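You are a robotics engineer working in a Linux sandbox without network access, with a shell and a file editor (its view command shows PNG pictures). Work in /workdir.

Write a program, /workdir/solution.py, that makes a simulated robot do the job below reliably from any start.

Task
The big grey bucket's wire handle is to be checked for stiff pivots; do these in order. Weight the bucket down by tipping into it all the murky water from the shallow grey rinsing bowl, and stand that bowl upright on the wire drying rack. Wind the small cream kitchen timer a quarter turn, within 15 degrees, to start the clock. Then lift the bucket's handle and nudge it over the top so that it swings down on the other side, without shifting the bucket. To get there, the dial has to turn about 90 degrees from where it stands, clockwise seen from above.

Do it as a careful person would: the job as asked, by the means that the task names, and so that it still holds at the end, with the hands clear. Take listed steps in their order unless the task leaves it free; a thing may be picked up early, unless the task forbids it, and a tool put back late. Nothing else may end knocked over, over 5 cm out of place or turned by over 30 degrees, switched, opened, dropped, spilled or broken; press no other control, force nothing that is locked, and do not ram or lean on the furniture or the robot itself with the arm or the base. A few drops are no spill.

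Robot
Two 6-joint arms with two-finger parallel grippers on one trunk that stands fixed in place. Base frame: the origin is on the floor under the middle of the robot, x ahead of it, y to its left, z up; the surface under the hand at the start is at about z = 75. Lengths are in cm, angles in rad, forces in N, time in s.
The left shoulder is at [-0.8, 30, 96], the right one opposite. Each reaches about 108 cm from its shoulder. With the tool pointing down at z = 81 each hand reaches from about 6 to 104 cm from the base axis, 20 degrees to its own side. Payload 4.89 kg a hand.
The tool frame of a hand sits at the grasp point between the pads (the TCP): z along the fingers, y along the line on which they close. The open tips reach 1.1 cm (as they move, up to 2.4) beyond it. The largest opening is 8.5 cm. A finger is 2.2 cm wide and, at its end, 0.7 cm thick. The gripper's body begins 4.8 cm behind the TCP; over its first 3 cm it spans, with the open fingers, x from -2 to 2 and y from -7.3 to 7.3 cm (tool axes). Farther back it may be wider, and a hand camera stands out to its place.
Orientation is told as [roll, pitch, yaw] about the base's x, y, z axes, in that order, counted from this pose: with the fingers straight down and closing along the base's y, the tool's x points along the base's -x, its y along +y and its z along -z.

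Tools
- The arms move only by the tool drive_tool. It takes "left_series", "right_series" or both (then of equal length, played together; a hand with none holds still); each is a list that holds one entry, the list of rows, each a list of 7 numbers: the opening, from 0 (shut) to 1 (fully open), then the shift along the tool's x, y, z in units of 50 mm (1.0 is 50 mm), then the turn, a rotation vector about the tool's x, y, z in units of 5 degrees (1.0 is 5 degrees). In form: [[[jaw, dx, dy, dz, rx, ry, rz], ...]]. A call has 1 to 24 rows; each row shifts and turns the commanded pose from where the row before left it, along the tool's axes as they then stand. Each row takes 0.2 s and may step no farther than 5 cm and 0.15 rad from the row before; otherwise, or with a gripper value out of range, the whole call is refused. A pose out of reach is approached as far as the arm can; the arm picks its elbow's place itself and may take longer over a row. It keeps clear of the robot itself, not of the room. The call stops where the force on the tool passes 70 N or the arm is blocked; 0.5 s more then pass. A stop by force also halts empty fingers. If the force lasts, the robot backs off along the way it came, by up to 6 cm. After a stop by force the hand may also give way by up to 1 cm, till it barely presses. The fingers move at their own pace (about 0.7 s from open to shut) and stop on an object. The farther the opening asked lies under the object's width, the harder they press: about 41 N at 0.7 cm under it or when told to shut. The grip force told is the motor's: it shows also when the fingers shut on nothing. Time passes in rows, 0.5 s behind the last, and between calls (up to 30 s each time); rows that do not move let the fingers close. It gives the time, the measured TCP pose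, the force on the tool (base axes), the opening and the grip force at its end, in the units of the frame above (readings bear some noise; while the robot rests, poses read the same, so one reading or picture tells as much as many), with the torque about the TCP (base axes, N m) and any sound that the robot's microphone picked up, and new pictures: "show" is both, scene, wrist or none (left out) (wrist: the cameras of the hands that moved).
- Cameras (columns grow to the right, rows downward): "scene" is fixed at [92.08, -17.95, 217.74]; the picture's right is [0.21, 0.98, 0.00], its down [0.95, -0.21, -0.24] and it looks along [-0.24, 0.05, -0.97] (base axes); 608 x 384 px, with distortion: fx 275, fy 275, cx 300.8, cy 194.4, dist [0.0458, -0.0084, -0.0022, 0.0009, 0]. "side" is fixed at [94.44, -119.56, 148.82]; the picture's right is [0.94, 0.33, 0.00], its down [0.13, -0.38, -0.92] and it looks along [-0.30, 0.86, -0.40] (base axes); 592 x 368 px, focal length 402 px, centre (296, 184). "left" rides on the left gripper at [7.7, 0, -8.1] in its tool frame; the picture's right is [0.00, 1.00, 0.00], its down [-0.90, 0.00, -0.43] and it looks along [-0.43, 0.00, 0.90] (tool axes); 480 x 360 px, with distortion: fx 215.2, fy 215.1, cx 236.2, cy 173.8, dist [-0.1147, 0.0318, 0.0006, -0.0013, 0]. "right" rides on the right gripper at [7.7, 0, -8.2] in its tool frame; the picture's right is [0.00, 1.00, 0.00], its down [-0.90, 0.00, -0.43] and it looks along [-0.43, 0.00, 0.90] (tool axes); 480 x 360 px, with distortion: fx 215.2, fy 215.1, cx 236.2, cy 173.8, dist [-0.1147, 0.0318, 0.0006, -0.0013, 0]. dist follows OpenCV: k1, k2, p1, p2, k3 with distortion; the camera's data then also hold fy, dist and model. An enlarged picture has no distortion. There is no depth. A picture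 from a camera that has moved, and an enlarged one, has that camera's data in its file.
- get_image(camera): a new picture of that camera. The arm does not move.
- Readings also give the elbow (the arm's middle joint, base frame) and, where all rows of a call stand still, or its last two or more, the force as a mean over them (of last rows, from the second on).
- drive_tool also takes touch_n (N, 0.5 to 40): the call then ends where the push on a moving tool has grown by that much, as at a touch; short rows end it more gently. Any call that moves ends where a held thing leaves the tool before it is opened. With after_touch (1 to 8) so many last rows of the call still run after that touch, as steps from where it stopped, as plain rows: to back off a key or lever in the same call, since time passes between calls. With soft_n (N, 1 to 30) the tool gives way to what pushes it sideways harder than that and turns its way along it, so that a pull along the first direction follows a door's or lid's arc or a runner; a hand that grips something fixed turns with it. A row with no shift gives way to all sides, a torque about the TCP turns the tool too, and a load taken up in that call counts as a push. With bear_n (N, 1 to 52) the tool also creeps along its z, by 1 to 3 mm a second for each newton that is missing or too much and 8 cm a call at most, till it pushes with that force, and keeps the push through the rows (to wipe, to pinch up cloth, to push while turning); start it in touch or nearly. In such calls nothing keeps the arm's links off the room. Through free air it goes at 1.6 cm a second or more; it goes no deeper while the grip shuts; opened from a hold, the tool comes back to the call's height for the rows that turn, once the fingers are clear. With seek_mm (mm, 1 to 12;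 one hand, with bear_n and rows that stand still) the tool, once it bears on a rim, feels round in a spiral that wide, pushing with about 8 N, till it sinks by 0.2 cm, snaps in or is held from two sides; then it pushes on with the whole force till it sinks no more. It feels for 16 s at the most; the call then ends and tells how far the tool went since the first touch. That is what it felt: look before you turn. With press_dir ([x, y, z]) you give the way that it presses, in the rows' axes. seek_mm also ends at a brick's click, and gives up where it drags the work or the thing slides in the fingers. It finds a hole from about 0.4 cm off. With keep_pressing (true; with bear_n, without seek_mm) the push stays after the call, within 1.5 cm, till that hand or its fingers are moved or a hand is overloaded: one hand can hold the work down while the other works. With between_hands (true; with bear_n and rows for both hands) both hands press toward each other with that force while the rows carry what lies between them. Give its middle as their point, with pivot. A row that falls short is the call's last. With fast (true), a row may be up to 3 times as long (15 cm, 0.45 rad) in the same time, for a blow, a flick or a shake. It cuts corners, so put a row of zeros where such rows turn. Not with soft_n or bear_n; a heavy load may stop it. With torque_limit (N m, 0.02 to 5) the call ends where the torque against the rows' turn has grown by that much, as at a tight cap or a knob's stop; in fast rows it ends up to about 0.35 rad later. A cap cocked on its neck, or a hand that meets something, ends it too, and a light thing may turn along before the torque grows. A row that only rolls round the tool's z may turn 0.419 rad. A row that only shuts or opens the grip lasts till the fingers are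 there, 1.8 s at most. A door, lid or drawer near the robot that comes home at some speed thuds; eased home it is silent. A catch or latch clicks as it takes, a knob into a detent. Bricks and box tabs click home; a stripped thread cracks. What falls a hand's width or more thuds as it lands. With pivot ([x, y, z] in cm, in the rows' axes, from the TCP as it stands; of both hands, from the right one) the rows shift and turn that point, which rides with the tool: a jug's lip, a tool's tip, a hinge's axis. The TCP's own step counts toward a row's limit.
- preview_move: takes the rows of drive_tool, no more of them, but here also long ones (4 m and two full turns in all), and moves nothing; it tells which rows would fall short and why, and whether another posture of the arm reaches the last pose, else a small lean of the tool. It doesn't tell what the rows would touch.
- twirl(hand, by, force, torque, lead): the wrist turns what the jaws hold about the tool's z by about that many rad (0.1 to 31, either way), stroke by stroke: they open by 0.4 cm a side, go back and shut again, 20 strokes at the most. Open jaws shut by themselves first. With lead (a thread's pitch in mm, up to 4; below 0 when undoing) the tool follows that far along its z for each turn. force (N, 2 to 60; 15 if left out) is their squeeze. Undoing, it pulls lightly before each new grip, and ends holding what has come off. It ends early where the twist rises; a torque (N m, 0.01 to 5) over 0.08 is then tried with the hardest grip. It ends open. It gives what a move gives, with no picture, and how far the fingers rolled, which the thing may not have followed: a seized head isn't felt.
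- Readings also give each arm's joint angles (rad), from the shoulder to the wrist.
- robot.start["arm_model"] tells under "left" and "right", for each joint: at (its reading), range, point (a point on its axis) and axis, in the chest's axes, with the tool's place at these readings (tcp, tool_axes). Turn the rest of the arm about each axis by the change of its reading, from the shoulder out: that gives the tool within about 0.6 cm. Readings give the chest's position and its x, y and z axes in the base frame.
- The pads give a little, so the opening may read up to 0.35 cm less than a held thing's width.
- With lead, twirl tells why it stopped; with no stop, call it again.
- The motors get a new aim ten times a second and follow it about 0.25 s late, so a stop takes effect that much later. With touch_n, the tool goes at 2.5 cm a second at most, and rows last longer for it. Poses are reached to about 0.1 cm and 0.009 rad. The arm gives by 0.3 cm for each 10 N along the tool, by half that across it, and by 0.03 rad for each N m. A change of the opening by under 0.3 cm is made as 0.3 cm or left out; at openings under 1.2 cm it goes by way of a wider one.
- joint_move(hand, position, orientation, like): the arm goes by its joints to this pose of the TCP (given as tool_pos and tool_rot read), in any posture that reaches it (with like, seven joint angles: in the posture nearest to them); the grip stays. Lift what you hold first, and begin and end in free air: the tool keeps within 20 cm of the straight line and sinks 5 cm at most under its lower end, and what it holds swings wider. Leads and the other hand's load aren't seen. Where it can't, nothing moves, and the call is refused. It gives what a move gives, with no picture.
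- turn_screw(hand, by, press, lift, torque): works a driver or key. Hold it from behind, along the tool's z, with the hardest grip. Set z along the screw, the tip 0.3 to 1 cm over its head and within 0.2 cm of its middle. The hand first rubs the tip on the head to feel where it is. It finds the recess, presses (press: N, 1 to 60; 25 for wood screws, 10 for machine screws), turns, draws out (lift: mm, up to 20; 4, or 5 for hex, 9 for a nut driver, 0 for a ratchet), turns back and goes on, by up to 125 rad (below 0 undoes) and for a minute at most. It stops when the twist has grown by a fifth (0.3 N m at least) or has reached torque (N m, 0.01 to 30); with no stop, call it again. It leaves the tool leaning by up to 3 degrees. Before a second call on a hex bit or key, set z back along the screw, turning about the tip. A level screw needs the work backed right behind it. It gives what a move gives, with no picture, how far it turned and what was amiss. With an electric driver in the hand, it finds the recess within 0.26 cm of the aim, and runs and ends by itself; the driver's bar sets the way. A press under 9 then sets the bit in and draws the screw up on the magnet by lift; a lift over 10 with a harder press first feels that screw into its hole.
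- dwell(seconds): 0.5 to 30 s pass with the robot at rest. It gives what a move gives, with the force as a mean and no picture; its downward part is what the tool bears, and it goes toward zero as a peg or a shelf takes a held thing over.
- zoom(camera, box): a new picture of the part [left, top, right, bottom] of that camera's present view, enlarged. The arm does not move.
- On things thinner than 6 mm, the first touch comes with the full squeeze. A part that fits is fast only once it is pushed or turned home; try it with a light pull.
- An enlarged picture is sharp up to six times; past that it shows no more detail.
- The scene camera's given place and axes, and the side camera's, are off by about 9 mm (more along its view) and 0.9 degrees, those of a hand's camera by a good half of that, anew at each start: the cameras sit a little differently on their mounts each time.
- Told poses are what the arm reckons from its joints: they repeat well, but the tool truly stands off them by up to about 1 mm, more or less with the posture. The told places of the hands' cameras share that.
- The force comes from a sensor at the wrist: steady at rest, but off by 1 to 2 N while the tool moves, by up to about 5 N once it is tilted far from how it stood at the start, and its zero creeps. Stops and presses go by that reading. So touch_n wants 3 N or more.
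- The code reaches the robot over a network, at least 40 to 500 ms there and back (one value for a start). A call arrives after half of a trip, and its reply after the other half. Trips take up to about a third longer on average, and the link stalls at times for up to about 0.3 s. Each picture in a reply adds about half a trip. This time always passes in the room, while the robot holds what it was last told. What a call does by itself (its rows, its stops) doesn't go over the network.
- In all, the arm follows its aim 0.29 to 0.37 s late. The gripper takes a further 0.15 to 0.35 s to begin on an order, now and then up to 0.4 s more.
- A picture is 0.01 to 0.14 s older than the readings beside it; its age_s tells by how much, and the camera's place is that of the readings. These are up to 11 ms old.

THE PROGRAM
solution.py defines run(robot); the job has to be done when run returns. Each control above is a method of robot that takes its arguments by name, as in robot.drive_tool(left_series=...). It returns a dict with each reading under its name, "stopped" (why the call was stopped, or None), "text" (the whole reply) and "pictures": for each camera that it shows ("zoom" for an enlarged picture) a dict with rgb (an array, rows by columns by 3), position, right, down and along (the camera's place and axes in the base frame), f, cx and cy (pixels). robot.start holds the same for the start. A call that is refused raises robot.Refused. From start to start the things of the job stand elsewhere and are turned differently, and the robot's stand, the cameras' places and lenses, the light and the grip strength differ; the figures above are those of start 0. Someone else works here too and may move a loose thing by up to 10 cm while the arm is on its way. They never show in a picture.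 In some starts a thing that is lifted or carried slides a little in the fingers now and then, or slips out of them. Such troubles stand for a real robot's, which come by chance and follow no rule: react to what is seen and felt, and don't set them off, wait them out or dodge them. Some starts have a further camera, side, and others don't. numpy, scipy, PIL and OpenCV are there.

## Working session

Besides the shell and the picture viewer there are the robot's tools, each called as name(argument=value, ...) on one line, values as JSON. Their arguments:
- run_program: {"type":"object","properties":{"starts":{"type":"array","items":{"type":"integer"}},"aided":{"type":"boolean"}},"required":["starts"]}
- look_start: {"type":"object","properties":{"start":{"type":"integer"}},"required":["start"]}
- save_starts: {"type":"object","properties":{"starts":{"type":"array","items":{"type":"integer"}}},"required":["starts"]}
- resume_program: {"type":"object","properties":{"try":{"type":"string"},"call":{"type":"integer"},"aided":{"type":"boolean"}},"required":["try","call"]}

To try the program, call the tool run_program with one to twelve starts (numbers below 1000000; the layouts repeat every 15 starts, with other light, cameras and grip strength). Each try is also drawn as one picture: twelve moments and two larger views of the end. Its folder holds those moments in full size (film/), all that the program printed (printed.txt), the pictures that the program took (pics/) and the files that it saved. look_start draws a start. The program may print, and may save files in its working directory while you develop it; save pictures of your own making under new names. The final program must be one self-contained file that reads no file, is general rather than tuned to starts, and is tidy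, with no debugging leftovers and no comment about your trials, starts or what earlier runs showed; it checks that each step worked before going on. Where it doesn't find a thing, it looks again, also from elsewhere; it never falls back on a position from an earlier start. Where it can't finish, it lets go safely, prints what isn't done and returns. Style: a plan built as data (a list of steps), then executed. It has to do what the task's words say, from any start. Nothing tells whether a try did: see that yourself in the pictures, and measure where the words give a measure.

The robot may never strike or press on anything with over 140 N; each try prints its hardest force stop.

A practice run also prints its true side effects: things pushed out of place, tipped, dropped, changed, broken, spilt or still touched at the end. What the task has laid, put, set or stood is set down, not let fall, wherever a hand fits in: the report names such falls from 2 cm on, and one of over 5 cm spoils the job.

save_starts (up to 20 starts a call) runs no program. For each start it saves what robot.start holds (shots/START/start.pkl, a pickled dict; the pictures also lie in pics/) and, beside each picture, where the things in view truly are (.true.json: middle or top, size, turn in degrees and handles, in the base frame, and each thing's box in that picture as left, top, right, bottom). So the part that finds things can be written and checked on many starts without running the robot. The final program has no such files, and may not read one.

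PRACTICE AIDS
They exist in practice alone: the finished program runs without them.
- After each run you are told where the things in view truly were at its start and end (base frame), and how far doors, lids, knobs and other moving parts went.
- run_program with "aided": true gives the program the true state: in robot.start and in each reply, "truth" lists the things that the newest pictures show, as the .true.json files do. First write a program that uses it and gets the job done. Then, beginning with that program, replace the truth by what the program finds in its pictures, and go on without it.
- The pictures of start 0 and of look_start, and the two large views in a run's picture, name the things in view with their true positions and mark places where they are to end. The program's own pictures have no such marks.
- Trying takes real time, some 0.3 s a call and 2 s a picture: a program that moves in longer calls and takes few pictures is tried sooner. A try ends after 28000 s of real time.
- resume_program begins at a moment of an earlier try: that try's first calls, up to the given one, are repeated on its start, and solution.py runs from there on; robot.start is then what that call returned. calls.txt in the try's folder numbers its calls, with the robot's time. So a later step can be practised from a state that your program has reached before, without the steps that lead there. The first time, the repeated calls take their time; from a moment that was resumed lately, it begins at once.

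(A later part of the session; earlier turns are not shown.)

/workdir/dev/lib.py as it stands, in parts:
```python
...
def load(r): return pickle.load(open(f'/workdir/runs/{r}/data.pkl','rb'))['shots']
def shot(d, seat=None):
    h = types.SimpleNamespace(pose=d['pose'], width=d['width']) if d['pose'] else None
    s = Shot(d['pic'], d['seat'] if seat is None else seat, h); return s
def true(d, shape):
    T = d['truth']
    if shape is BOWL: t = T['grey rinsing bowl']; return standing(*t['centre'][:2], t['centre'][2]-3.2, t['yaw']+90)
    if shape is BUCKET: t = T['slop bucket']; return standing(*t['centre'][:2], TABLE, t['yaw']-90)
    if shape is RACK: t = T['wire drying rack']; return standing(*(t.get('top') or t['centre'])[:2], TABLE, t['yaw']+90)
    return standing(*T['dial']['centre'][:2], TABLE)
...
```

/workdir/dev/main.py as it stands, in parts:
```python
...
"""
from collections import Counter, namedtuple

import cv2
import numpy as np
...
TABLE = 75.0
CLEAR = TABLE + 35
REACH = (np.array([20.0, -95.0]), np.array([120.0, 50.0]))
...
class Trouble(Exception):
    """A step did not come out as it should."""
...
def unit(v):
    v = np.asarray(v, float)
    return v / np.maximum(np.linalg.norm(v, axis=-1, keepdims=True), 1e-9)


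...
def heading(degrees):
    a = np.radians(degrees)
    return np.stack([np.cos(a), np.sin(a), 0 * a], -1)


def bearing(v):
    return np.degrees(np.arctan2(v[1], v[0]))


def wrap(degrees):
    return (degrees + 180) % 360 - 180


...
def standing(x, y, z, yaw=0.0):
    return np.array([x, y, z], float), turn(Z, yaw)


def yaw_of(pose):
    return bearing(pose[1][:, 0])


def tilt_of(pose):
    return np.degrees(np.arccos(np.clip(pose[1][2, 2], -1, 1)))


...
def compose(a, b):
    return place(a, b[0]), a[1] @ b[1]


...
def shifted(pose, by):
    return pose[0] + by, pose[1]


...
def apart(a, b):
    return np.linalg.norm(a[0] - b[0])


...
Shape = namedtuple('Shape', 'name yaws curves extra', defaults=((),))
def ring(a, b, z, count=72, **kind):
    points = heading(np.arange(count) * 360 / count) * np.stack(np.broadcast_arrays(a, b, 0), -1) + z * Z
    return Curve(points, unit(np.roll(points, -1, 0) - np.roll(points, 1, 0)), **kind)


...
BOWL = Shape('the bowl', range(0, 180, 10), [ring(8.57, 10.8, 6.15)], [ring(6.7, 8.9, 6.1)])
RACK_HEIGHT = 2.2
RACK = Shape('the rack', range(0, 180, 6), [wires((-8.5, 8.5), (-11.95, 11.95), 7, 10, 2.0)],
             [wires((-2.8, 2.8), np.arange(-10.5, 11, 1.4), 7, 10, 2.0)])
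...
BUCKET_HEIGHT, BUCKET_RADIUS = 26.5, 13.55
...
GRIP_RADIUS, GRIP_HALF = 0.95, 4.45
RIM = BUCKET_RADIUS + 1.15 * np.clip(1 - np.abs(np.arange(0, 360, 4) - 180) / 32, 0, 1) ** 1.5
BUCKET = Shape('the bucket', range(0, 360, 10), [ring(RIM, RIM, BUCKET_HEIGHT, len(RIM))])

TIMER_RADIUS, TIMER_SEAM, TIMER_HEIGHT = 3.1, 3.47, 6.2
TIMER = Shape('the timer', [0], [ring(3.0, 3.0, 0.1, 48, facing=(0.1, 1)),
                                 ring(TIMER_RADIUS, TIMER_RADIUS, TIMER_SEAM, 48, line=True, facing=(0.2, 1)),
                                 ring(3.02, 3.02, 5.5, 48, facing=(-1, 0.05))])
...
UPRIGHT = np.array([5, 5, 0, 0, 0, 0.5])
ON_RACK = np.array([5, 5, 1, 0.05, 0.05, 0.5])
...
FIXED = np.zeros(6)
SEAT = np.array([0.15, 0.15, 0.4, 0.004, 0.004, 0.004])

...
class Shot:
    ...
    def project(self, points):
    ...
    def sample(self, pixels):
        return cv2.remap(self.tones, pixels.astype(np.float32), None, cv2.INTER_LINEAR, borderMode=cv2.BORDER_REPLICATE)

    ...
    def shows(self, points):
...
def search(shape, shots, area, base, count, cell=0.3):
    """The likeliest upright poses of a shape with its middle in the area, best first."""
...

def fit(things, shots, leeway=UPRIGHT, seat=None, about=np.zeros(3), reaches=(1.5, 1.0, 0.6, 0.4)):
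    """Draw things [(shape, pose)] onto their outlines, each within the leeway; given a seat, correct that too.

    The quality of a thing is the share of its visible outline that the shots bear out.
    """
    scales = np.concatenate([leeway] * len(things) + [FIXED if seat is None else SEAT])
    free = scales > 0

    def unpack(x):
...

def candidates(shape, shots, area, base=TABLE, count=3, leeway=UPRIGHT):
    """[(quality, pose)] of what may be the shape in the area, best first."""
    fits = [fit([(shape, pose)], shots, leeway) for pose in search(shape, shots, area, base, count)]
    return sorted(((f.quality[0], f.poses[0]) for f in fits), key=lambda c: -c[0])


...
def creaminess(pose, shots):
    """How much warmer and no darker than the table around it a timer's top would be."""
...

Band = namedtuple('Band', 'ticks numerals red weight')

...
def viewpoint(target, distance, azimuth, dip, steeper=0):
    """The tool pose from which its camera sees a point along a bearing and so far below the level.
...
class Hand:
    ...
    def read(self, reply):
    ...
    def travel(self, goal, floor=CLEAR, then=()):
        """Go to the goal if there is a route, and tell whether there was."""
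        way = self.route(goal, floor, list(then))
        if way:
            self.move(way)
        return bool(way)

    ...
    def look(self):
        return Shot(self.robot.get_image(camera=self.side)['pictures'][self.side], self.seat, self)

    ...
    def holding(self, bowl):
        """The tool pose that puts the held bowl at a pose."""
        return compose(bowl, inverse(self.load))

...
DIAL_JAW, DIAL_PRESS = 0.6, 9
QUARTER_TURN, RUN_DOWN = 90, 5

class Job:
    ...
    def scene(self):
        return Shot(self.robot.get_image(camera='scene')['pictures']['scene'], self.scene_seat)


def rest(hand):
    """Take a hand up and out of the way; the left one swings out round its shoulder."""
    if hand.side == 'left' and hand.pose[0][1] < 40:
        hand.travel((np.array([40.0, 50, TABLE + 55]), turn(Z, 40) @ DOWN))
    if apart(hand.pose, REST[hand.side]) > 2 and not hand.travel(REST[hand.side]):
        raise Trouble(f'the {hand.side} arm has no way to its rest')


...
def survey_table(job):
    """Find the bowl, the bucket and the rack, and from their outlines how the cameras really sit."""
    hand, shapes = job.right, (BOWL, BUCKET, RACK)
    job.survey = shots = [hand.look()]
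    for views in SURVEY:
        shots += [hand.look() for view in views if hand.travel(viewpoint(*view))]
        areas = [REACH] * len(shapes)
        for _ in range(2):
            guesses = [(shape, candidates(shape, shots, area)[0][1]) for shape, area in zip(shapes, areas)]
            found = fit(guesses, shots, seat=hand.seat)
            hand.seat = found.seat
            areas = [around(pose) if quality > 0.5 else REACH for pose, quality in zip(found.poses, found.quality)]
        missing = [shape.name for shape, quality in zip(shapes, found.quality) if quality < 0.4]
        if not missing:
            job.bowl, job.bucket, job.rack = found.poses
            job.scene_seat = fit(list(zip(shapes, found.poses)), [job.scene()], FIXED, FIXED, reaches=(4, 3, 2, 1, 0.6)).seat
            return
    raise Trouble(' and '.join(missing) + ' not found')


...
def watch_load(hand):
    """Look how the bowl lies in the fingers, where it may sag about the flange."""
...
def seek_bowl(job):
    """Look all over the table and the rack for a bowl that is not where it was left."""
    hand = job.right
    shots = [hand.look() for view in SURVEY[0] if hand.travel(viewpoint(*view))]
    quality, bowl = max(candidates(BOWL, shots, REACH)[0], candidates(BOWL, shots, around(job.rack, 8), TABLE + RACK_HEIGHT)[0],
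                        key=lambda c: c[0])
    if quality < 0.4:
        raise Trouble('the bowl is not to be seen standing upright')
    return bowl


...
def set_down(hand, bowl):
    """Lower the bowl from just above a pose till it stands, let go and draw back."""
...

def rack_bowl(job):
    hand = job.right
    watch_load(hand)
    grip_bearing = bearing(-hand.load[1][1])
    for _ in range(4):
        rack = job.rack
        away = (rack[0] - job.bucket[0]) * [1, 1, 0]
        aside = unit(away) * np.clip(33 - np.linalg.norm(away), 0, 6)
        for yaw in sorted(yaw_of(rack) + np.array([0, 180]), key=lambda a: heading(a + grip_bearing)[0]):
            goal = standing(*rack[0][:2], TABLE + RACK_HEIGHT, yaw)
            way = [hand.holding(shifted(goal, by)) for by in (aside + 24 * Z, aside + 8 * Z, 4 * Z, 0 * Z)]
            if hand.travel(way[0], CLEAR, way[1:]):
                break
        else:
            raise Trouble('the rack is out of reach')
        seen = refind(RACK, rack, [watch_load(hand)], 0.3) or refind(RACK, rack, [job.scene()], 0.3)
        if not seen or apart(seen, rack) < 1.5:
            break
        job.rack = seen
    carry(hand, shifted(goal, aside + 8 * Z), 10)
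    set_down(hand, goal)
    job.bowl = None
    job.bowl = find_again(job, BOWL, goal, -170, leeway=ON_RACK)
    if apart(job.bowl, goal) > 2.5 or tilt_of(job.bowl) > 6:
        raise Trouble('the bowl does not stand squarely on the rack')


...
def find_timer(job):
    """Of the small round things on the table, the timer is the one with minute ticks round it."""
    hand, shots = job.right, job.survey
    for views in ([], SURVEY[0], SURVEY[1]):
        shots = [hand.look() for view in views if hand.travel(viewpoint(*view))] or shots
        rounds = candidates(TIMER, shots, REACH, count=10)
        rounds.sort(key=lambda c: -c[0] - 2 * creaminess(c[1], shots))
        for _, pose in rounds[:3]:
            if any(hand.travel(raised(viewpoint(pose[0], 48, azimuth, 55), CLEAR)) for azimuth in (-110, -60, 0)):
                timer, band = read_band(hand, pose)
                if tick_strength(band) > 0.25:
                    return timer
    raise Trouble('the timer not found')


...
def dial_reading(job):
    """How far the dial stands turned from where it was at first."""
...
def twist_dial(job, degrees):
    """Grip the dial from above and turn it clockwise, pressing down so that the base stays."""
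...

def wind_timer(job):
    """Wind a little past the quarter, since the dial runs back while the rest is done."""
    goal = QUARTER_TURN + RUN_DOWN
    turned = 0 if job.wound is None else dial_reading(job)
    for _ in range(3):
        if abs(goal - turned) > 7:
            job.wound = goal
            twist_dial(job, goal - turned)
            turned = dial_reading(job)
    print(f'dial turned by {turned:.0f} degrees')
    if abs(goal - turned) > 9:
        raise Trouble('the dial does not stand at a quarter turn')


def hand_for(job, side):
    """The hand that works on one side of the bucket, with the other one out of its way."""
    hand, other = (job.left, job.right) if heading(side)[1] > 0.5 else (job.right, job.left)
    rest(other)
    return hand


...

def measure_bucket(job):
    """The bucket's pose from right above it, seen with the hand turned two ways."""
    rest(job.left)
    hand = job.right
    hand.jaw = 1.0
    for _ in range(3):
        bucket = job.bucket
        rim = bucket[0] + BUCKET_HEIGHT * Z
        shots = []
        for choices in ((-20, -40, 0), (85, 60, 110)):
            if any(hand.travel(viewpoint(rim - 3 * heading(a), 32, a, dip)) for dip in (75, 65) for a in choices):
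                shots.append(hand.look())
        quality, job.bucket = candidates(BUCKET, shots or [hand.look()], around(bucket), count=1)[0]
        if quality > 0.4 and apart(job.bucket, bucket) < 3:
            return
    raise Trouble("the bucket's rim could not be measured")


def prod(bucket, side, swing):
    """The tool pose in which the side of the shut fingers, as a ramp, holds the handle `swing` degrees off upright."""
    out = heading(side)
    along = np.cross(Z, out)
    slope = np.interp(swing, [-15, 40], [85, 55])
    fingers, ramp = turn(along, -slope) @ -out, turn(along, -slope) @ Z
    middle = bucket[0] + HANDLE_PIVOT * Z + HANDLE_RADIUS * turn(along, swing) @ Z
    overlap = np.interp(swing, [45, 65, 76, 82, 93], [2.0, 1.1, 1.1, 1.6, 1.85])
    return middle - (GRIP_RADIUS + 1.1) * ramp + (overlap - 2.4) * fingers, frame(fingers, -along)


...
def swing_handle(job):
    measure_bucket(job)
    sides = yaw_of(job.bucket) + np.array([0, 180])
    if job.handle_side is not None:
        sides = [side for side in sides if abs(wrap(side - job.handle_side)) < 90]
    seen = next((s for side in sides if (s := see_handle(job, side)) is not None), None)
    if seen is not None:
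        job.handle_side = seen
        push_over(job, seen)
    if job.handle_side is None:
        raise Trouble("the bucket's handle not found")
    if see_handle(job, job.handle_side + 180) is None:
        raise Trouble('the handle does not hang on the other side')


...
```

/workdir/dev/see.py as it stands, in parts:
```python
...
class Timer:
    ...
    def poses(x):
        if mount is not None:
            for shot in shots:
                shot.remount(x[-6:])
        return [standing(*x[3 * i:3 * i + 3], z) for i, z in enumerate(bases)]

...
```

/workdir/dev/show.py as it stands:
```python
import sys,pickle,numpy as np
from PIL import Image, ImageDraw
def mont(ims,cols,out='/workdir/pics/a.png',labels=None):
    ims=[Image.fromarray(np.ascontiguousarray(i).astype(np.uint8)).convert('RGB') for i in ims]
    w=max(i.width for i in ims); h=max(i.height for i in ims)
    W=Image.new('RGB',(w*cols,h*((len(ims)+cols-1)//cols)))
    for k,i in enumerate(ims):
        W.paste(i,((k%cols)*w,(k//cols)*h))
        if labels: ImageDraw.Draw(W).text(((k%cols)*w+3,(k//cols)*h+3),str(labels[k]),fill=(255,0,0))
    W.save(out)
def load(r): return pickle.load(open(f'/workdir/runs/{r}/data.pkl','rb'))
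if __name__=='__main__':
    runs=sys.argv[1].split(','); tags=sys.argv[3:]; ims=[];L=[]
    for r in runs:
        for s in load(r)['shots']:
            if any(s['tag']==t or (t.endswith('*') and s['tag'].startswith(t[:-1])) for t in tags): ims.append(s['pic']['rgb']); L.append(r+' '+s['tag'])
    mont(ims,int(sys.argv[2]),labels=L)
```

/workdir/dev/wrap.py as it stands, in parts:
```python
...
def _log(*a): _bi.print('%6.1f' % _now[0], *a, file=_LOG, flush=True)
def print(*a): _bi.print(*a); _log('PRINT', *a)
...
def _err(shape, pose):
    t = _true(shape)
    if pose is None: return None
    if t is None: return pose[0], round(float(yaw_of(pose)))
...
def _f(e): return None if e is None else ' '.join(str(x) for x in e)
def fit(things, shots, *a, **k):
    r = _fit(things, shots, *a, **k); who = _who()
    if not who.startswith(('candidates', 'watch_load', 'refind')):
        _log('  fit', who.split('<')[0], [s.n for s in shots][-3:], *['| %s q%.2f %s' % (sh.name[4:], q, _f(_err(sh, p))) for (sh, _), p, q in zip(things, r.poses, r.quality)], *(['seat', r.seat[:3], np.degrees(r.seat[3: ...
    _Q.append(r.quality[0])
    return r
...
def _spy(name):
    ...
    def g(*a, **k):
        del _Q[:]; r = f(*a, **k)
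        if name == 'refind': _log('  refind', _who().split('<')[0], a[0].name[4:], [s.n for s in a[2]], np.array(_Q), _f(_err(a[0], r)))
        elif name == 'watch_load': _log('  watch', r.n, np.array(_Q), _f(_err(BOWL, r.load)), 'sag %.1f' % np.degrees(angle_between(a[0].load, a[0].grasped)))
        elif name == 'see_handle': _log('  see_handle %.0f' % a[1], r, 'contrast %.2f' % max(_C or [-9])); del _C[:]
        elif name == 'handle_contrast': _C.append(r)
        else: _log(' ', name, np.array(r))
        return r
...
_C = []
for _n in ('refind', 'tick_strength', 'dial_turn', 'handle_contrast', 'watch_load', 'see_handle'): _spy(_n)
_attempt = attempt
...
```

View /workdir/pics/a.png

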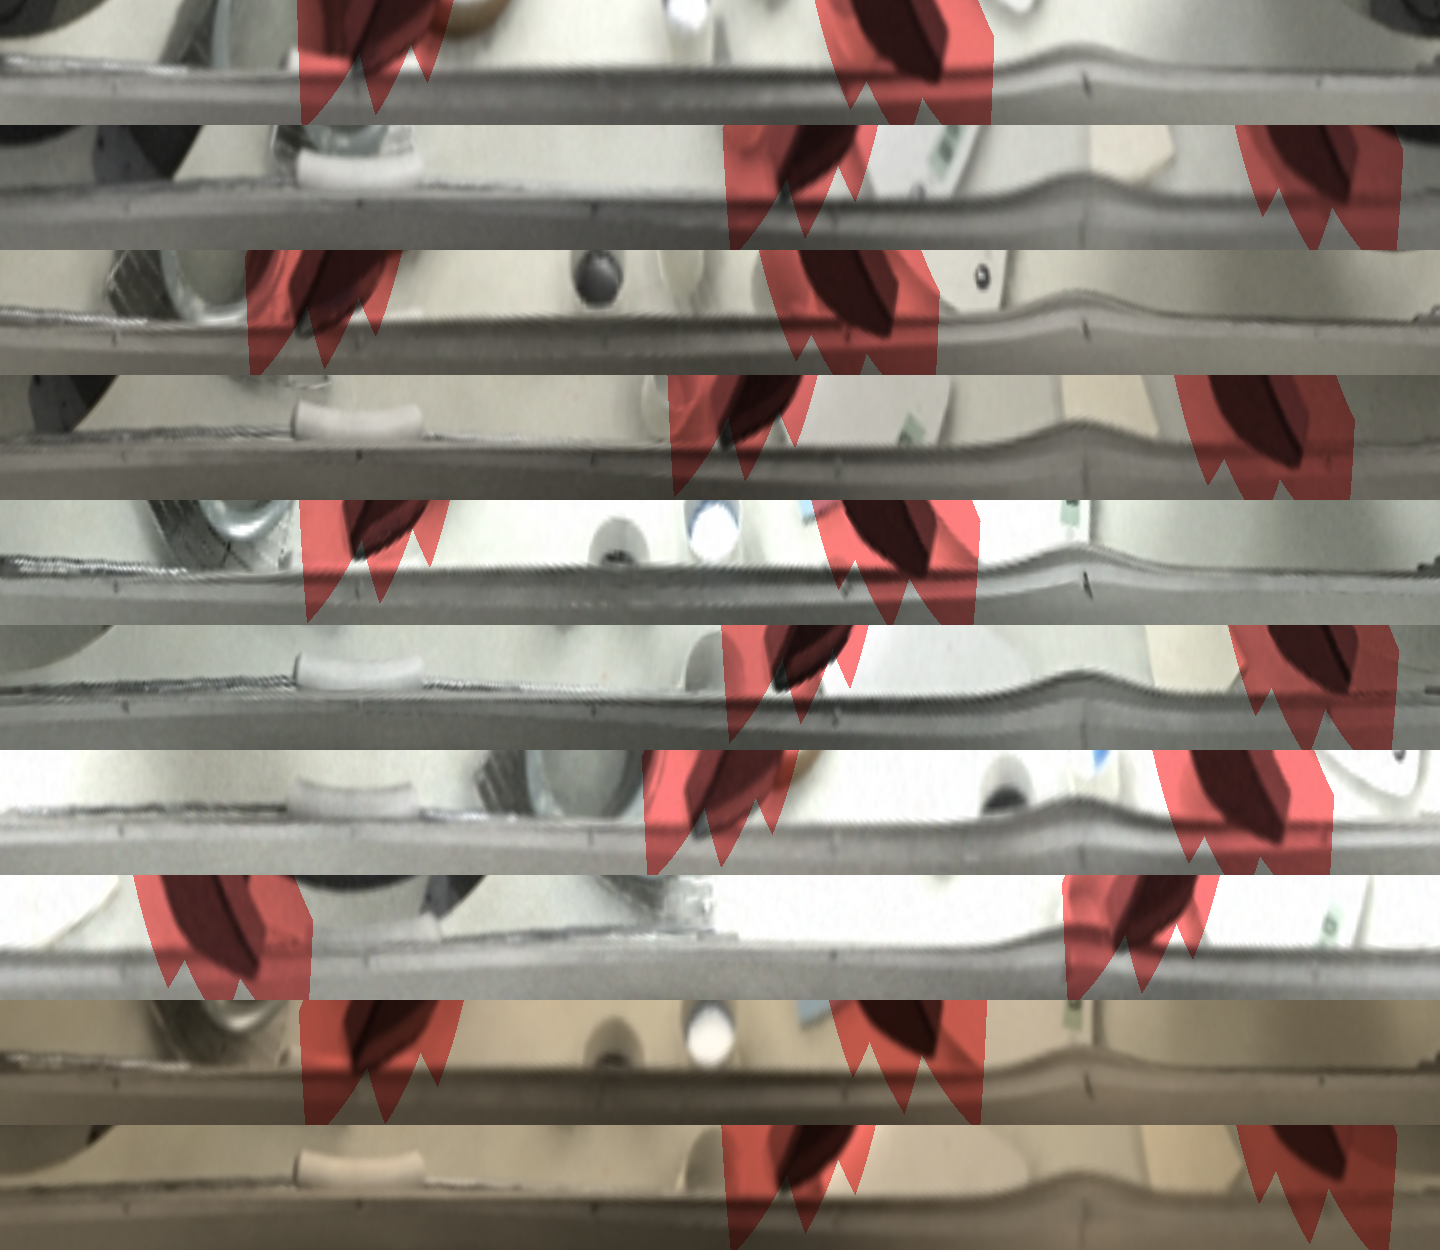

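```bash
cd /workdir/dev; cat > t7.py <<'E'
from lib import *
import glob,time
runs=[p.split('/')[-1] for p in sorted(glob.glob('/workdir/runs/01[234]*'))]
def rim_radius(a): return BUCKET_RADIUS+1.1*np.exp(-(wrap(a-180)/17)**2)
def rough(shots,b,yaw):
    a=np.arange(0,360,2.0)
    P=b[0]+heading(a)*(rim_radius(a-yaw)+np.arange(-1.4,0.3,0.1)[:,None])[...,None]+BUCKET_HEIGHT*Z
    tot=0
    for s,ok in shots:
        g=s.sample(s.project(P)).mean(-1); g=np.diff(g,axis=0)
        tot+=(np.abs(g-np.roll(g,5,1))*(ok&np.roll(ok,5))).sum()
    return tot
for r in runs:
    D=load(r); tb=true(D[-1],BUCKET); top=[shot(d) for d in D if 'measure_bucket' in d['tag']][:2]
    seat=[d for d in D if d['tag'].startswith('look<find_again')][0]['seat']
    S=[shot(d,seat) for d in D[:7] if d['pose']]
    o=[]
    for sh in (top,top[:1],top[1:],S):
        b=fit([(BUCKET,standing(*tb[0],yaw_of(tb)+140))],sh).poses[0]; t=time.time()
        ring_=b[0]+heading(np.arange(0,360,2.0))*14+BUCKET_HEIGHT*Z
        ss=[(s,s.shows(ring_)) for s in sh]
        ys=np.arange(0,360,3); R=np.array([rough(ss,b,y) for y in ys]); R/=np.median(R); i=R.argmin()
        o.append('%4.0f %.3f/%.3f'%(wrap(ys[i]-yaw_of(tb)),R[i],R[np.abs(wrap(ys-ys[i]))>25].min()))
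    print(r,*o,'%.2fs'%(time.time()-t))
E
python t7.py
```

```text
012_start28    0 0.754/0.900    3 0.742/0.818    0 0.693/0.802    0 0.808/0.938 0.17s
012_start29    0 0.754/0.917    0 0.683/0.779    0 0.739/0.843    0 0.783/0.935 0.20s
013_start30    1 0.757/0.915    1 0.686/0.752    1 0.754/0.797    1 0.759/0.793 0.17s
013_start31    0 0.768/0.896    3 0.735/0.761    0 0.713/0.735    0 0.776/0.873 0.17s
013_start35    0 0.710/0.826   -9 0.671/0.673    0 0.661/0.696    0 0.751/0.774 0.17s
013_start38    4 0.779/0.872    1 0.778/0.809    7 0.714/0.763   -2 0.788/0.887 0.17s
014_start32    0 0.730/0.846   -3 0.706/0.715    0 0.701/0.724    0 0.759/0.772 0.17s
014_start33    0 0.678/0.800    0 0.696/0.737    0 0.691/0.744    0 0.799/0.833 0.20s
014_start34    0 0.724/0.891    0 0.687/0.744    0 0.680/0.766    0 0.754/0.847 0.17s
014_start36    0 0.736/0.852    0 0.717/0.727    0 0.757/0.842    3 0.782/0.794 0.19s
014_start37    0 0.720/0.844    0 0.712/0.728    0 0.673/0.707    0 0.761/0.769 0.17s
014_start39    0 0.789/0.893   -3 0.763/0.800    0 0.770/0.783    0 0.776/0.777 0.16s
014_start40    0 0.691/0.877    0 0.684/0.758    0 0.632/0.699    0 0.724/0.871 0.16s
014_start41    0 0.764/0.911  -42 0.738/0.747    0 0.697/0.738    0 0.753/0.784 0.17s
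014_start42    0 0.769/0.829  -36 0.781/0.793    3 0.728/0.753    0 0.764/0.796 0.17s
014_start53    3 0.748/0.879    0 0.744/0.810    3 0.710/0.748   -3 0.746/0.854 0.17s
```

```bash
cd /workdir/dev; cat > ed.py <<'E'
s=open('main.py').read()
def rep(a,b):
    global s
    assert s.count(a)==1,(s.count(a),a)
    s=s.replace(a,b)
def block(start,end,new):
    global s
    a=s.index(start); b=s.index(end,a); s=s[:a]+new+s[b:]
def save(): open('main.py','w').write(s)
E
python - <<'E'
exec(open('ed.py').read())
block("RIM = BUCKET_RADIUS","TIMER_RADIUS, TIMER_SEAM",'''SPOUT = 1.1 * np.exp(-(np.arange(-180, 180, 2) / 17) ** 2)
RIM = BUCKET_RADIUS + SPOUT[::2]
BUCKET = Shape('the bucket', range(0, 360, 15), [ring(RIM, RIM, BUCKET_HEIGHT, len(RIM))])

''')
block("def candidates","Band = namedtuple",'''def settle(shape, pose, shots, leeway=UPRIGHT):
    """(quality, pose) of a thing that stands near a pose, be it very near or less so."""
    fits = [fit([(shape, pose)], shots, leeway, reaches=reaches) for reaches in (WIDE, NARROW)]
    return max(((f.quality[0], f.poses[0]) for f in fits), key=itemgetter(0))


def best_match(shape, shots, area, base=TABLE, count=3, leeway=UPRIGHT):
    """(quality, pose) of what is most like the shape in the area."""
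    return max((settle(shape, pose, shots, leeway) for pose in search(shape, shots, area, base, count)), key=itemgetter(0))


def around(pose, radius=13):
    return pose[0][:2] - radius, pose[0][:2] + radius


def refind(shape, pose, shots, least=0.35, leeway=UPRIGHT):
    """The pose of a thing that stood at `pose` and may since have been moved; None if the shots don't show it."""
    here, stayed = settle(shape, pose, shots, leeway)
    there, moved = best_match(shape, shots, around(pose), pose[0][2], 2, leeway)
    if there > max(least, here + 0.08):
        return moved
    return stayed if here > least else None


def facing_its_spout(bucket, shots):
    """The bucket's pose with the turn at which its rim, unrolled along the spout's bulge, is straightest."""
    outward, rim = heading(np.arange(0, 360, 2)), bucket[0] + BUCKET_HEIGHT * Z
    seen = [shot.shows(rim + 14 * outward) for shot in shots]

    def roughness(yaw):
        radii = BUCKET_RADIUS + np.roll(SPOUT, yaw // 2) + np.arange(-1.4, 0.3, 0.1)[:, None]
        strips = [np.diff(shot.sample(shot.project(rim + outward * radii[..., None])).mean(-1), axis=0) for shot in shots]
        return sum((np.abs(strip - np.roll(strip, 5, 1)) * (ok & np.roll(ok, 5))).sum() for strip, ok in zip(strips, seen))

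    return standing(*bucket[0], min(range(0, 360, 2), key=roughness))


def paleness(pose, shots):
    """How much brighter than the table around it a timer's top would be."""
    spots = np.array([heading(np.arange(0, 360, 30)) * r + z * Z for r, z in ((1.5, TIMER_HEIGHT), (6.5, 0))]) + pose[0]
    tones = [shot.sample(shot.project(spots)).mean(-1) for shot in shots if shot.shows(spots[0]).all()]
    return np.median([np.percentile(top, 20) - np.median(table) for top, table in tones] or [-1])


def timer_candidates(shots):
    """Poses of the small, round and pale things on the table, the likeliest timer first."""
    pale = [pose for pose in search(TIMER, shots, REACH, TABLE, 80) if paleness(pose, shots) > -0.08]
    found = [settle(TIMER, pose, shots) for pose in pale]
    return [pose for _, pose in sorted(found, key=lambda c: -c[0] - min(paleness(c[1], shots), 0.1))]


''')
rep("reaches=(1.5, 1.0, 0.6, 0.4)):","reaches=WIDE):")
rep("SEAT = np.array(","WIDE, NARROW = (1.5, 1.0, 0.6, 0.4), (0.7, 0.5, 0.4)\nSEAT = np.array(")
rep("from collections import Counter, namedtuple\n","from collections import Counter, namedtuple\nfrom operator import itemgetter\n")
rep("""            guesses = [(shape, candidates(shape, shots, area)[0][1]) for shape, area in zip(shapes, areas)]
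            found = fit(guesses, shots, seat=hand.seat)""","""            guesses = [(shape, best_match(shape, shots, area)[1]) for shape, area in zip(shapes, areas)]
            found = fit(guesses, shots, seat=hand.seat, reaches=reaches)""")
rep("""        for _ in range(2):
            guesses""","""        for reaches in (WIDE, NARROW):
            guesses""")
rep("""max(candidates(BOWL, shots, REACH)[0], candidates(BOWL, shots, around(job.rack, 8), TABLE + RACK_HEIGHT)[0],
                        key=lambda c: c[0])""","""max(best_match(BOWL, shots, REACH), best_match(BOWL, shots, around(job.rack, 8), TABLE + RACK_HEIGHT),
                        key=itemgetter(0))""")
rep("""        rounds = candidates(TIMER, shots, REACH, count=10)
        rounds.sort(key=lambda c: -c[0] - 2 * creaminess(c[1], shots))
        for _, pose in rounds[:3]:""","""        for pose in timer_candidates(shots)[:3]:""")
rep("QUARTER_TURN, RUN_DOWN = 90, 5","QUARTER_TURN, RUN_DOWN = 90, 7")
block("def wind_timer","def hand_for",'''def wind_timer(job):
    """Wind a little past the quarter, since the dial runs back while the rest is done."""
    goal = QUARTER_TURN + RUN_DOWN
    turned = 0 if job.wound is None else dial_reading(job)
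    for _ in range(3):
        job.wound = goal
        if not -10 < turned - goal < 5:
            twist_dial(job, goal - turned)
            turned = dial_reading(job)
    print(f'dial turned by {turned:.0f} degrees')
    if not -10 < turned - goal < 5:
        raise Trouble('the dial does not stand at a quarter turn')


''')
block("def measure_bucket","def prod",'''def measure_bucket(job):
    """The bucket's pose from right above it, seen with the hand turned two ways."""
    rest(job.left)
    hand = job.right
    hand.jaw = 1.0
    for _ in range(3):
        rim = job.bucket[0] + BUCKET_HEIGHT * Z
        shots = [hand.look() for choices in ((-20, -40, 0), (85, 60, 110))
                 if any(hand.travel(viewpoint(rim, 33, a, dip, 65 - dip)) for dip in (78, 68) for a in choices)]
        shots = shots or [hand.look()]
        quality, bucket = best_match(BUCKET, shots, around(job.bucket), count=2)
        for _ in range(2):
            quality, bucket = settle(BUCKET, facing_its_spout(bucket, shots), shots)
        if quality > 0.4:
            moved, job.bucket = apart(bucket, job.bucket), facing_its_spout(bucket, shots)
            if moved < 3:
                return
    raise Trouble("the bucket's rim could not be measured")


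''')
rep("""    sides = yaw_of(job.bucket) + np.array([0, 180])
    if job.handle_side is not None:
        sides = [side for side in sides if abs(wrap(side - job.handle_side)) < 90]
""","""    sides = yaw_of(job.bucket) + np.array([0, 180]) if job.handle_side is None else [job.handle_side]
""")
save()
w=open('wrap.py').read()
w=w.replace("('candidates', 'watch_load', 'refind')","('settle', 'watch_load')").replace("'see_handle'): _spy","'see_handle', 'facing_its_spout'): _spy").replace("        elif name == 'handle_contrast'","        elif name == 'facing_its_spout': _log('  spout', _f(_err(BUCKET, r)))\n        elif name == 'handle_contrast'")
open('wrap.py','w').write(w)
E
cat > t8.py <<'E'
from lib import *
import glob,time
runs=[p.split('/')[-1] for p in sorted(glob.glob('/workdir/runs/01[234]*'))]
for r in runs:
    D=load(r); i=[k for k,d in enumerate(D) if d['tag'].startswith('look<find_again<rack_bowl')][0]
    d=D[i]; s=shot(d); tb=true(d,BOWL); rk=true(d,RACK); goal=standing(*rk[0][:2],TABLE+RACK_HEIGHT,yaw_of(rk))
    q,p=settle(BOWL,goal,[s],ON_RACK); p2=refind(BOWL,goal,[s],leeway=ON_RACK)
    print(r,'q%.2f'%q,p[0]-tb[0],'%.1f'%tilt_of(p),p2[0]-tb[0],'%.1f'%tilt_of(p2))
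E
python t8.py
```

```text
012_start28 q0.53 [-0.37  0.1  -0.47] 1.7 [-0.37  0.1  -0.47] 1.7
012_start29 q0.54 [-0.57  0.12 -0.89] 4.9 [ 0.17  0.05 -0.01] 0.1
013_start30 q0.69 [0.21 0.09 0.02] 0.1 [0.21 0.09 0.02] 0.1
013_start31 q0.66 [0.26 0.1  0.14] 0.2 [0.26 0.1  0.14] 0.2
013_start35 q0.62 [-0.04  0.   -0.1 ] 1.2 [-0.04  0.   -0.1 ] 1.2
013_start38 q0.65 [-0.08  0.07  0.  ] 0.2 [-0.08  0.07  0.  ] 0.2
014_start32 q0.65 [ 0.1  -0.   -0.03] 0.1 [ 0.1  -0.   -0.03] 0.1
014_start33 q0.73 [-0.01 -0.2  -0.22] 0.5 [-0.01 -0.2  -0.22] 0.5
014_start34 q0.73 [ 0.18  0.09 -0.05] 0.2 [ 0.18  0.09 -0.05] 0.2
014_start36 q0.57 [-0.08  0.01  0.03] 0.3 [-0.08  0.01  0.03] 0.3
014_start37 q0.66 [-0.05  0.08  0.03] 0.3 [-0.05  0.08  0.03] 0.3
014_start39 q0.81 [ 0.03 -0.16  0.1 ] 0.3 [ 0.03 -0.16  0.1 ] 0.3
014_start40 q0.59 [-0.18 -0.08 -0.03] 1.2 [-0.18 -0.08 -0.03] 1.2
014_start41 q0.78 [ 0.02  0.01 -0.13] 1.1 [ 0.02  0.01 -0.13] 1.1
014_start42 q0.76 [ 0.14 -0.05 -0.09] 0.8 [ 0.14 -0.05 -0.09] 0.8
014_start53 q0.72 [ 0.26  0.08 -0.02] 0.3 [ 0.26  0.08 -0.02] 0.3
```

```bash
cd /workdir/dev; python - <<'E'
from lib import *
for r in ('014_start53','013_start38'):
    last=None
    for i,d in enumerate(load(r)):
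        t=d['truth'].get('slop bucket')
        if t and (t['centre'],t['yaw'])!=last: last=(t['centre'],t['yaw']); print(r,i,d['tag'],d['t'],last)
E
python - <<'E'
import os; os.chdir('/workdir/dev')
exec(open('ed.py').read())
rep("""    sides = yaw_of(job.bucket) + np.array([0, 180]) if job.handle_side is None else [job.handle_side]
""","""    sides = [side for side in yaw_of(job.bucket) + np.array([0, 180])
             if job.handle_side is None or abs(wrap(side - job.handle_side)) < 90]
""")
block("def rack_bowl","    set_down(hand, goal)",'''def hold_over_rack(job, height):
    """Bring the bowl to a height over the rack, wide of the bucket; gives the pose in which it is to stand."""
    hand, rack = job.right, job.rack
    away = (rack[0] - job.bucket[0]) * [1, 1, 0]
    aside = unit(away) * np.clip(33 - np.linalg.norm(away), 0, 6)
    grip_bearing = bearing(-hand.load[1][1])
    for yaw in sorted(yaw_of(rack) + np.array([0, 180]), key=lambda a: heading(a + grip_bearing)[0]):
        goal = standing(*rack[0][:2], TABLE + RACK_HEIGHT, yaw)
        over = hand.holding(shifted(goal, aside + height * Z))
        near = np.linalg.norm((over[0] - hand.pose[0])[:2]) < 2
        if hand.travel(over, over[0][2] if near else CLEAR, [hand.holding(goal)]):
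            return goal
    raise Trouble('the rack is out of reach')


def rack_bowl(job):
    hand = job.right
    watch_load(hand)
    heights = [24, 8]
    for _ in range(6):
        goal = hold_over_rack(job, heights[0])
        seen = refind(RACK, job.rack, [watch_load(hand)], 0.4) or refind(RACK, job.rack, [job.scene()], 0.35)
        if seen and apart(seen, job.rack) > 2:
            job.rack, heights = seen, [24, 8]
        elif not (heights := heights[1:]):
            break
    else:
        raise Trouble('the rack does not stay put')
''')
save()
E
cat > t8.py <<'E'
from lib import *
import glob,time
runs=[p.split('/')[-1] for p in sorted(glob.glob('/workdir/runs/01[234]*'))]
for r in runs:
    D=load(r); I=[k for k,d in enumerate(D) if d['tag'].startswith(('look<watch_load<carry','look<watch_load<rack'))][-3:]
    o=[]
    for i in I[:2]:
        d=D[i]; s=shot(d); s.load=compose(d['pose'],d['load']); rk=true(d,RACK)
        for off in (0,7,-7):
            g=shifted(rk,np.array([off*.5,off,0])); q,p=settle(RACK,g,[s]); q2,p2=best_match(RACK,[s],around(g),count=2)
            o.append('%.2f/%.2f e%.1f'%(q,q2,apart(p2,rk)))
        o.append('|')
    print(r,*o)
E
python t8.py
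```

```text
014_start53 0 look<survey_table<<module> 8.1 ([45.0, 6.3, 88.2], -88.0)
014_start53 15 look<watch_load<tip_water 73.1 ([45.0, 6.3, 88.2], -87.0)
014_start53 16 look<watch_load<tip_water 77.8 ([45.0, 6.3, 88.2], -88.0)
014_start53 17 look<watch_load<tip_water 81.4 ([45.0, 6.3, 88.2], -87.0)
013_start38 0 look<survey_table<<module> 8.2 ([45.0, 6.3, 88.2], -88.0)
012_start28 0.56/0.57 e0.4 0.16/0.53 e0.4 0.20/0.56 e0.4 | 0.58/0.55 e0.4 0.07/0.60 e0.4 0.25/0.55 e0.4 |
012_start29 0.67/0.65 e4.1 0.22/0.65 e4.1 0.35/0.67 e0.2 | 0.63/0.56 e0.1 0.07/0.59 e0.1 0.26/0.59 e0.1 |
013_start30 0.56/0.71 e0.1 0.28/0.60 e0.1 0.23/0.57 e5.8 | 0.68/0.68 e0.2 0.26/0.68 e0.1 0.35/0.71 e0.1 |
013_start31 0.63/0.60 e5.5 0.25/0.58 e0.2 0.36/0.58 e4.1 | 0.64/0.64 e0.2 0.17/0.61 e0.3 0.38/0.66 e4.0 |
013_start35 0.72/0.70 e0.0 0.26/0.72 e0.0 0.31/0.68 e0.0 | 0.68/0.70 e0.1 0.18/0.70 e0.1 0.32/0.71 e4.1 |
013_start38 0.66/0.68 e0.3 0.27/0.69 e0.3 0.33/0.68 e0.1 | 0.57/0.60 e1.3 0.15/0.60 e0.2 0.36/0.63 e1.3 |
014_start32 0.73/0.70 e0.1 0.24/0.70 e0.1 0.29/0.71 e0.1 | 0.72/0.72 e0.1 0.15/0.72 e0.1 0.35/0.72 e0.1 |
014_start33 0.66/0.71 e0.1 0.28/0.73 e0.1 0.34/0.72 e0.1 | 0.65/0.67 e0.1 0.17/0.67 e0.1 0.33/0.65 e0.1 |
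014_start34 0.51/0.65 e0.2 0.25/0.68 e0.2 0.31/0.63 e0.2 | 0.59/0.66 e4.2 0.16/0.66 e4.2 0.28/0.64 e0.1 |
014_start36 0.66/0.70 e0.2 0.22/0.70 e0.1 0.36/0.71 e0.2 | 0.68/0.66 e0.2 0.06/0.68 e0.2 0.27/0.63 e0.2 |
014_start37 0.72/0.74 e0.1 0.23/0.72 e0.1 0.30/0.74 e0.1 | 0.63/0.68 e0.1 0.14/0.63 e0.1 0.30/0.63 e0.1 |
014_start39 0.67/0.68 e0.2 0.25/0.70 e0.3 0.37/0.71 e0.2 | 0.67/0.65 e0.2 0.12/0.70 e0.2 0.35/0.67 e0.2 |
014_start40 0.74/0.74 e0.1 0.22/0.71 e0.1 0.28/0.72 e0.1 | 0.61/0.62 e0.1 0.13/0.62 e0.1 0.29/0.66 e7.0 |
014_start41 0.80/0.80 e0.1 0.27/0.80 e0.1 0.34/0.80 e0.1 | 0.80/0.78 e0.0 0.21/0.80 e0.0 0.35/0.78 e0.0 |
014_start42 0.69/0.71 e0.2 0.25/0.71 e0.2 0.41/0.67 e0.0 | 0.63/0.72 e4.2 0.17/0.72 e4.2 0.34/0.59 e4.9 |
014_start53 0.52/0.63 e0.2 0.26/0.63 e0.2 0.30/0.62 e4.1 | 0.61/0.68 e0.2 0.23/0.65 e4.5 0.33/0.65 e4.5 |
```

```bash
cd /workdir/dev; sed -i 's/count=2)/count=1)/' t8.py; python t8.py
```

```text
012_start28 0.56/0.57 e0.4 0.16/0.53 e0.4 0.20/0.56 e0.4 | 0.58/0.55 e0.4 0.07/0.60 e0.4 0.25/0.55 e0.4 |
012_start29 0.67/0.65 e0.2 0.22/0.65 e0.2 0.35/0.67 e0.2 | 0.63/0.56 e0.1 0.07/0.59 e0.1 0.26/0.59 e0.1 |
013_start30 0.56/0.71 e0.1 0.28/0.60 e0.1 0.23/0.56 e0.1 | 0.68/0.67 e4.2 0.26/0.67 e4.2 0.35/0.71 e0.1 |
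013_start31 0.63/0.52 e0.1 0.25/0.58 e0.2 0.36/0.55 e0.2 | 0.64/0.64 e0.2 0.17/0.61 e0.3 0.38/0.59 e0.2 |
013_start35 0.72/0.70 e0.0 0.26/0.72 e0.0 0.31/0.68 e0.0 | 0.68/0.70 e0.1 0.18/0.70 e0.1 0.32/0.68 e0.1 |
013_start38 0.66/0.68 e0.3 0.27/0.69 e0.3 0.33/0.68 e0.1 | 0.57/0.60 e1.3 0.15/0.60 e0.2 0.36/0.63 e1.3 |
014_start32 0.73/0.70 e0.1 0.24/0.70 e0.1 0.29/0.71 e0.1 | 0.72/0.72 e0.1 0.15/0.72 e0.1 0.35/0.72 e0.1 |
014_start33 0.66/0.71 e0.1 0.28/0.73 e0.1 0.34/0.72 e0.1 | 0.65/0.67 e0.1 0.17/0.67 e0.1 0.33/0.65 e0.1 |
014_start34 0.51/0.65 e0.2 0.25/0.68 e0.2 0.31/0.63 e0.2 | 0.59/0.55 e0.2 0.16/0.61 e0.1 0.28/0.64 e0.1 |
014_start36 0.66/0.70 e0.2 0.22/0.70 e0.1 0.36/0.71 e0.2 | 0.68/0.66 e0.2 0.06/0.68 e0.2 0.27/0.63 e0.2 |
014_start37 0.72/0.74 e0.1 0.23/0.72 e0.1 0.30/0.74 e0.1 | 0.63/0.68 e0.1 0.14/0.63 e0.1 0.30/0.63 e0.1 |
014_start39 0.67/0.68 e0.2 0.25/0.70 e0.3 0.37/0.71 e0.2 | 0.67/0.65 e0.2 0.12/0.70 e0.2 0.35/0.67 e0.2 |
014_start40 0.74/0.74 e0.1 0.22/0.71 e0.1 0.28/0.72 e0.1 | 0.61/0.62 e0.1 0.13/0.62 e0.1 0.29/0.57 e0.1 |
014_start41 0.80/0.80 e0.1 0.27/0.80 e0.1 0.34/0.80 e0.1 | 0.80/0.78 e0.0 0.21/0.80 e0.0 0.35/0.78 e0.0 |
014_start42 0.69/0.71 e0.2 0.25/0.71 e0.2 0.41/0.67 e0.0 | 0.63/0.59 e0.1 0.17/0.63 e0.1 0.34/0.57 e0.1 |
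014_start53 0.52/0.63 e0.2 0.26/0.63 e0.2 0.30/0.57 e0.2 | 0.61/0.68 e0.2 0.23/0.61 e0.2 0.33/0.59 e0.2 |
```

```bash
cd /workdir/dev; python - <<'E'
exec(open('ed.py').read())
rep("""    return max((settle(shape, pose, shots, leeway) for pose in search(shape, shots, area, base, count)), key=itemgetter(0))
""","""    found = [settle(shape, pose, shots, leeway) for pose in search(shape, shots, area, base, count)]
    return found[np.argmax([quality - 0.1 * rank for rank, (quality, _) in enumerate(found)])]
""")
save()
E
cat > fake1.py <<'E'
_rng = np.random.default_rng()
def _off(pose, name):
    a = _rng.uniform(0, 360); d = _rng.uniform(4, 10); y = _rng.uniform(-20, 20); _log('FAKE', name, a, d, y)
    return standing(*(pose[0] + d * heading(a)), yaw_of(pose) + y)
_att2 = attempt
def attempt(job, act, what):
    r = _att2(job, act, what)
    if act is survey_table: job.bowl, job.bucket, job.rack = _off(job.bowl, 'bowl'), _off(job.bucket, 'bucket'), _off(job.rack, 'rack')
    if act is study_dial: job.timer = _off(job.timer, 'timer')
    if act is wind_timer: job.bucket = _off(job.bucket, 'bucket')
    return r
E
cat main.py wrap.py fake1.py > ../solution.py; python -c "import main"
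```

```text
(no output)
```

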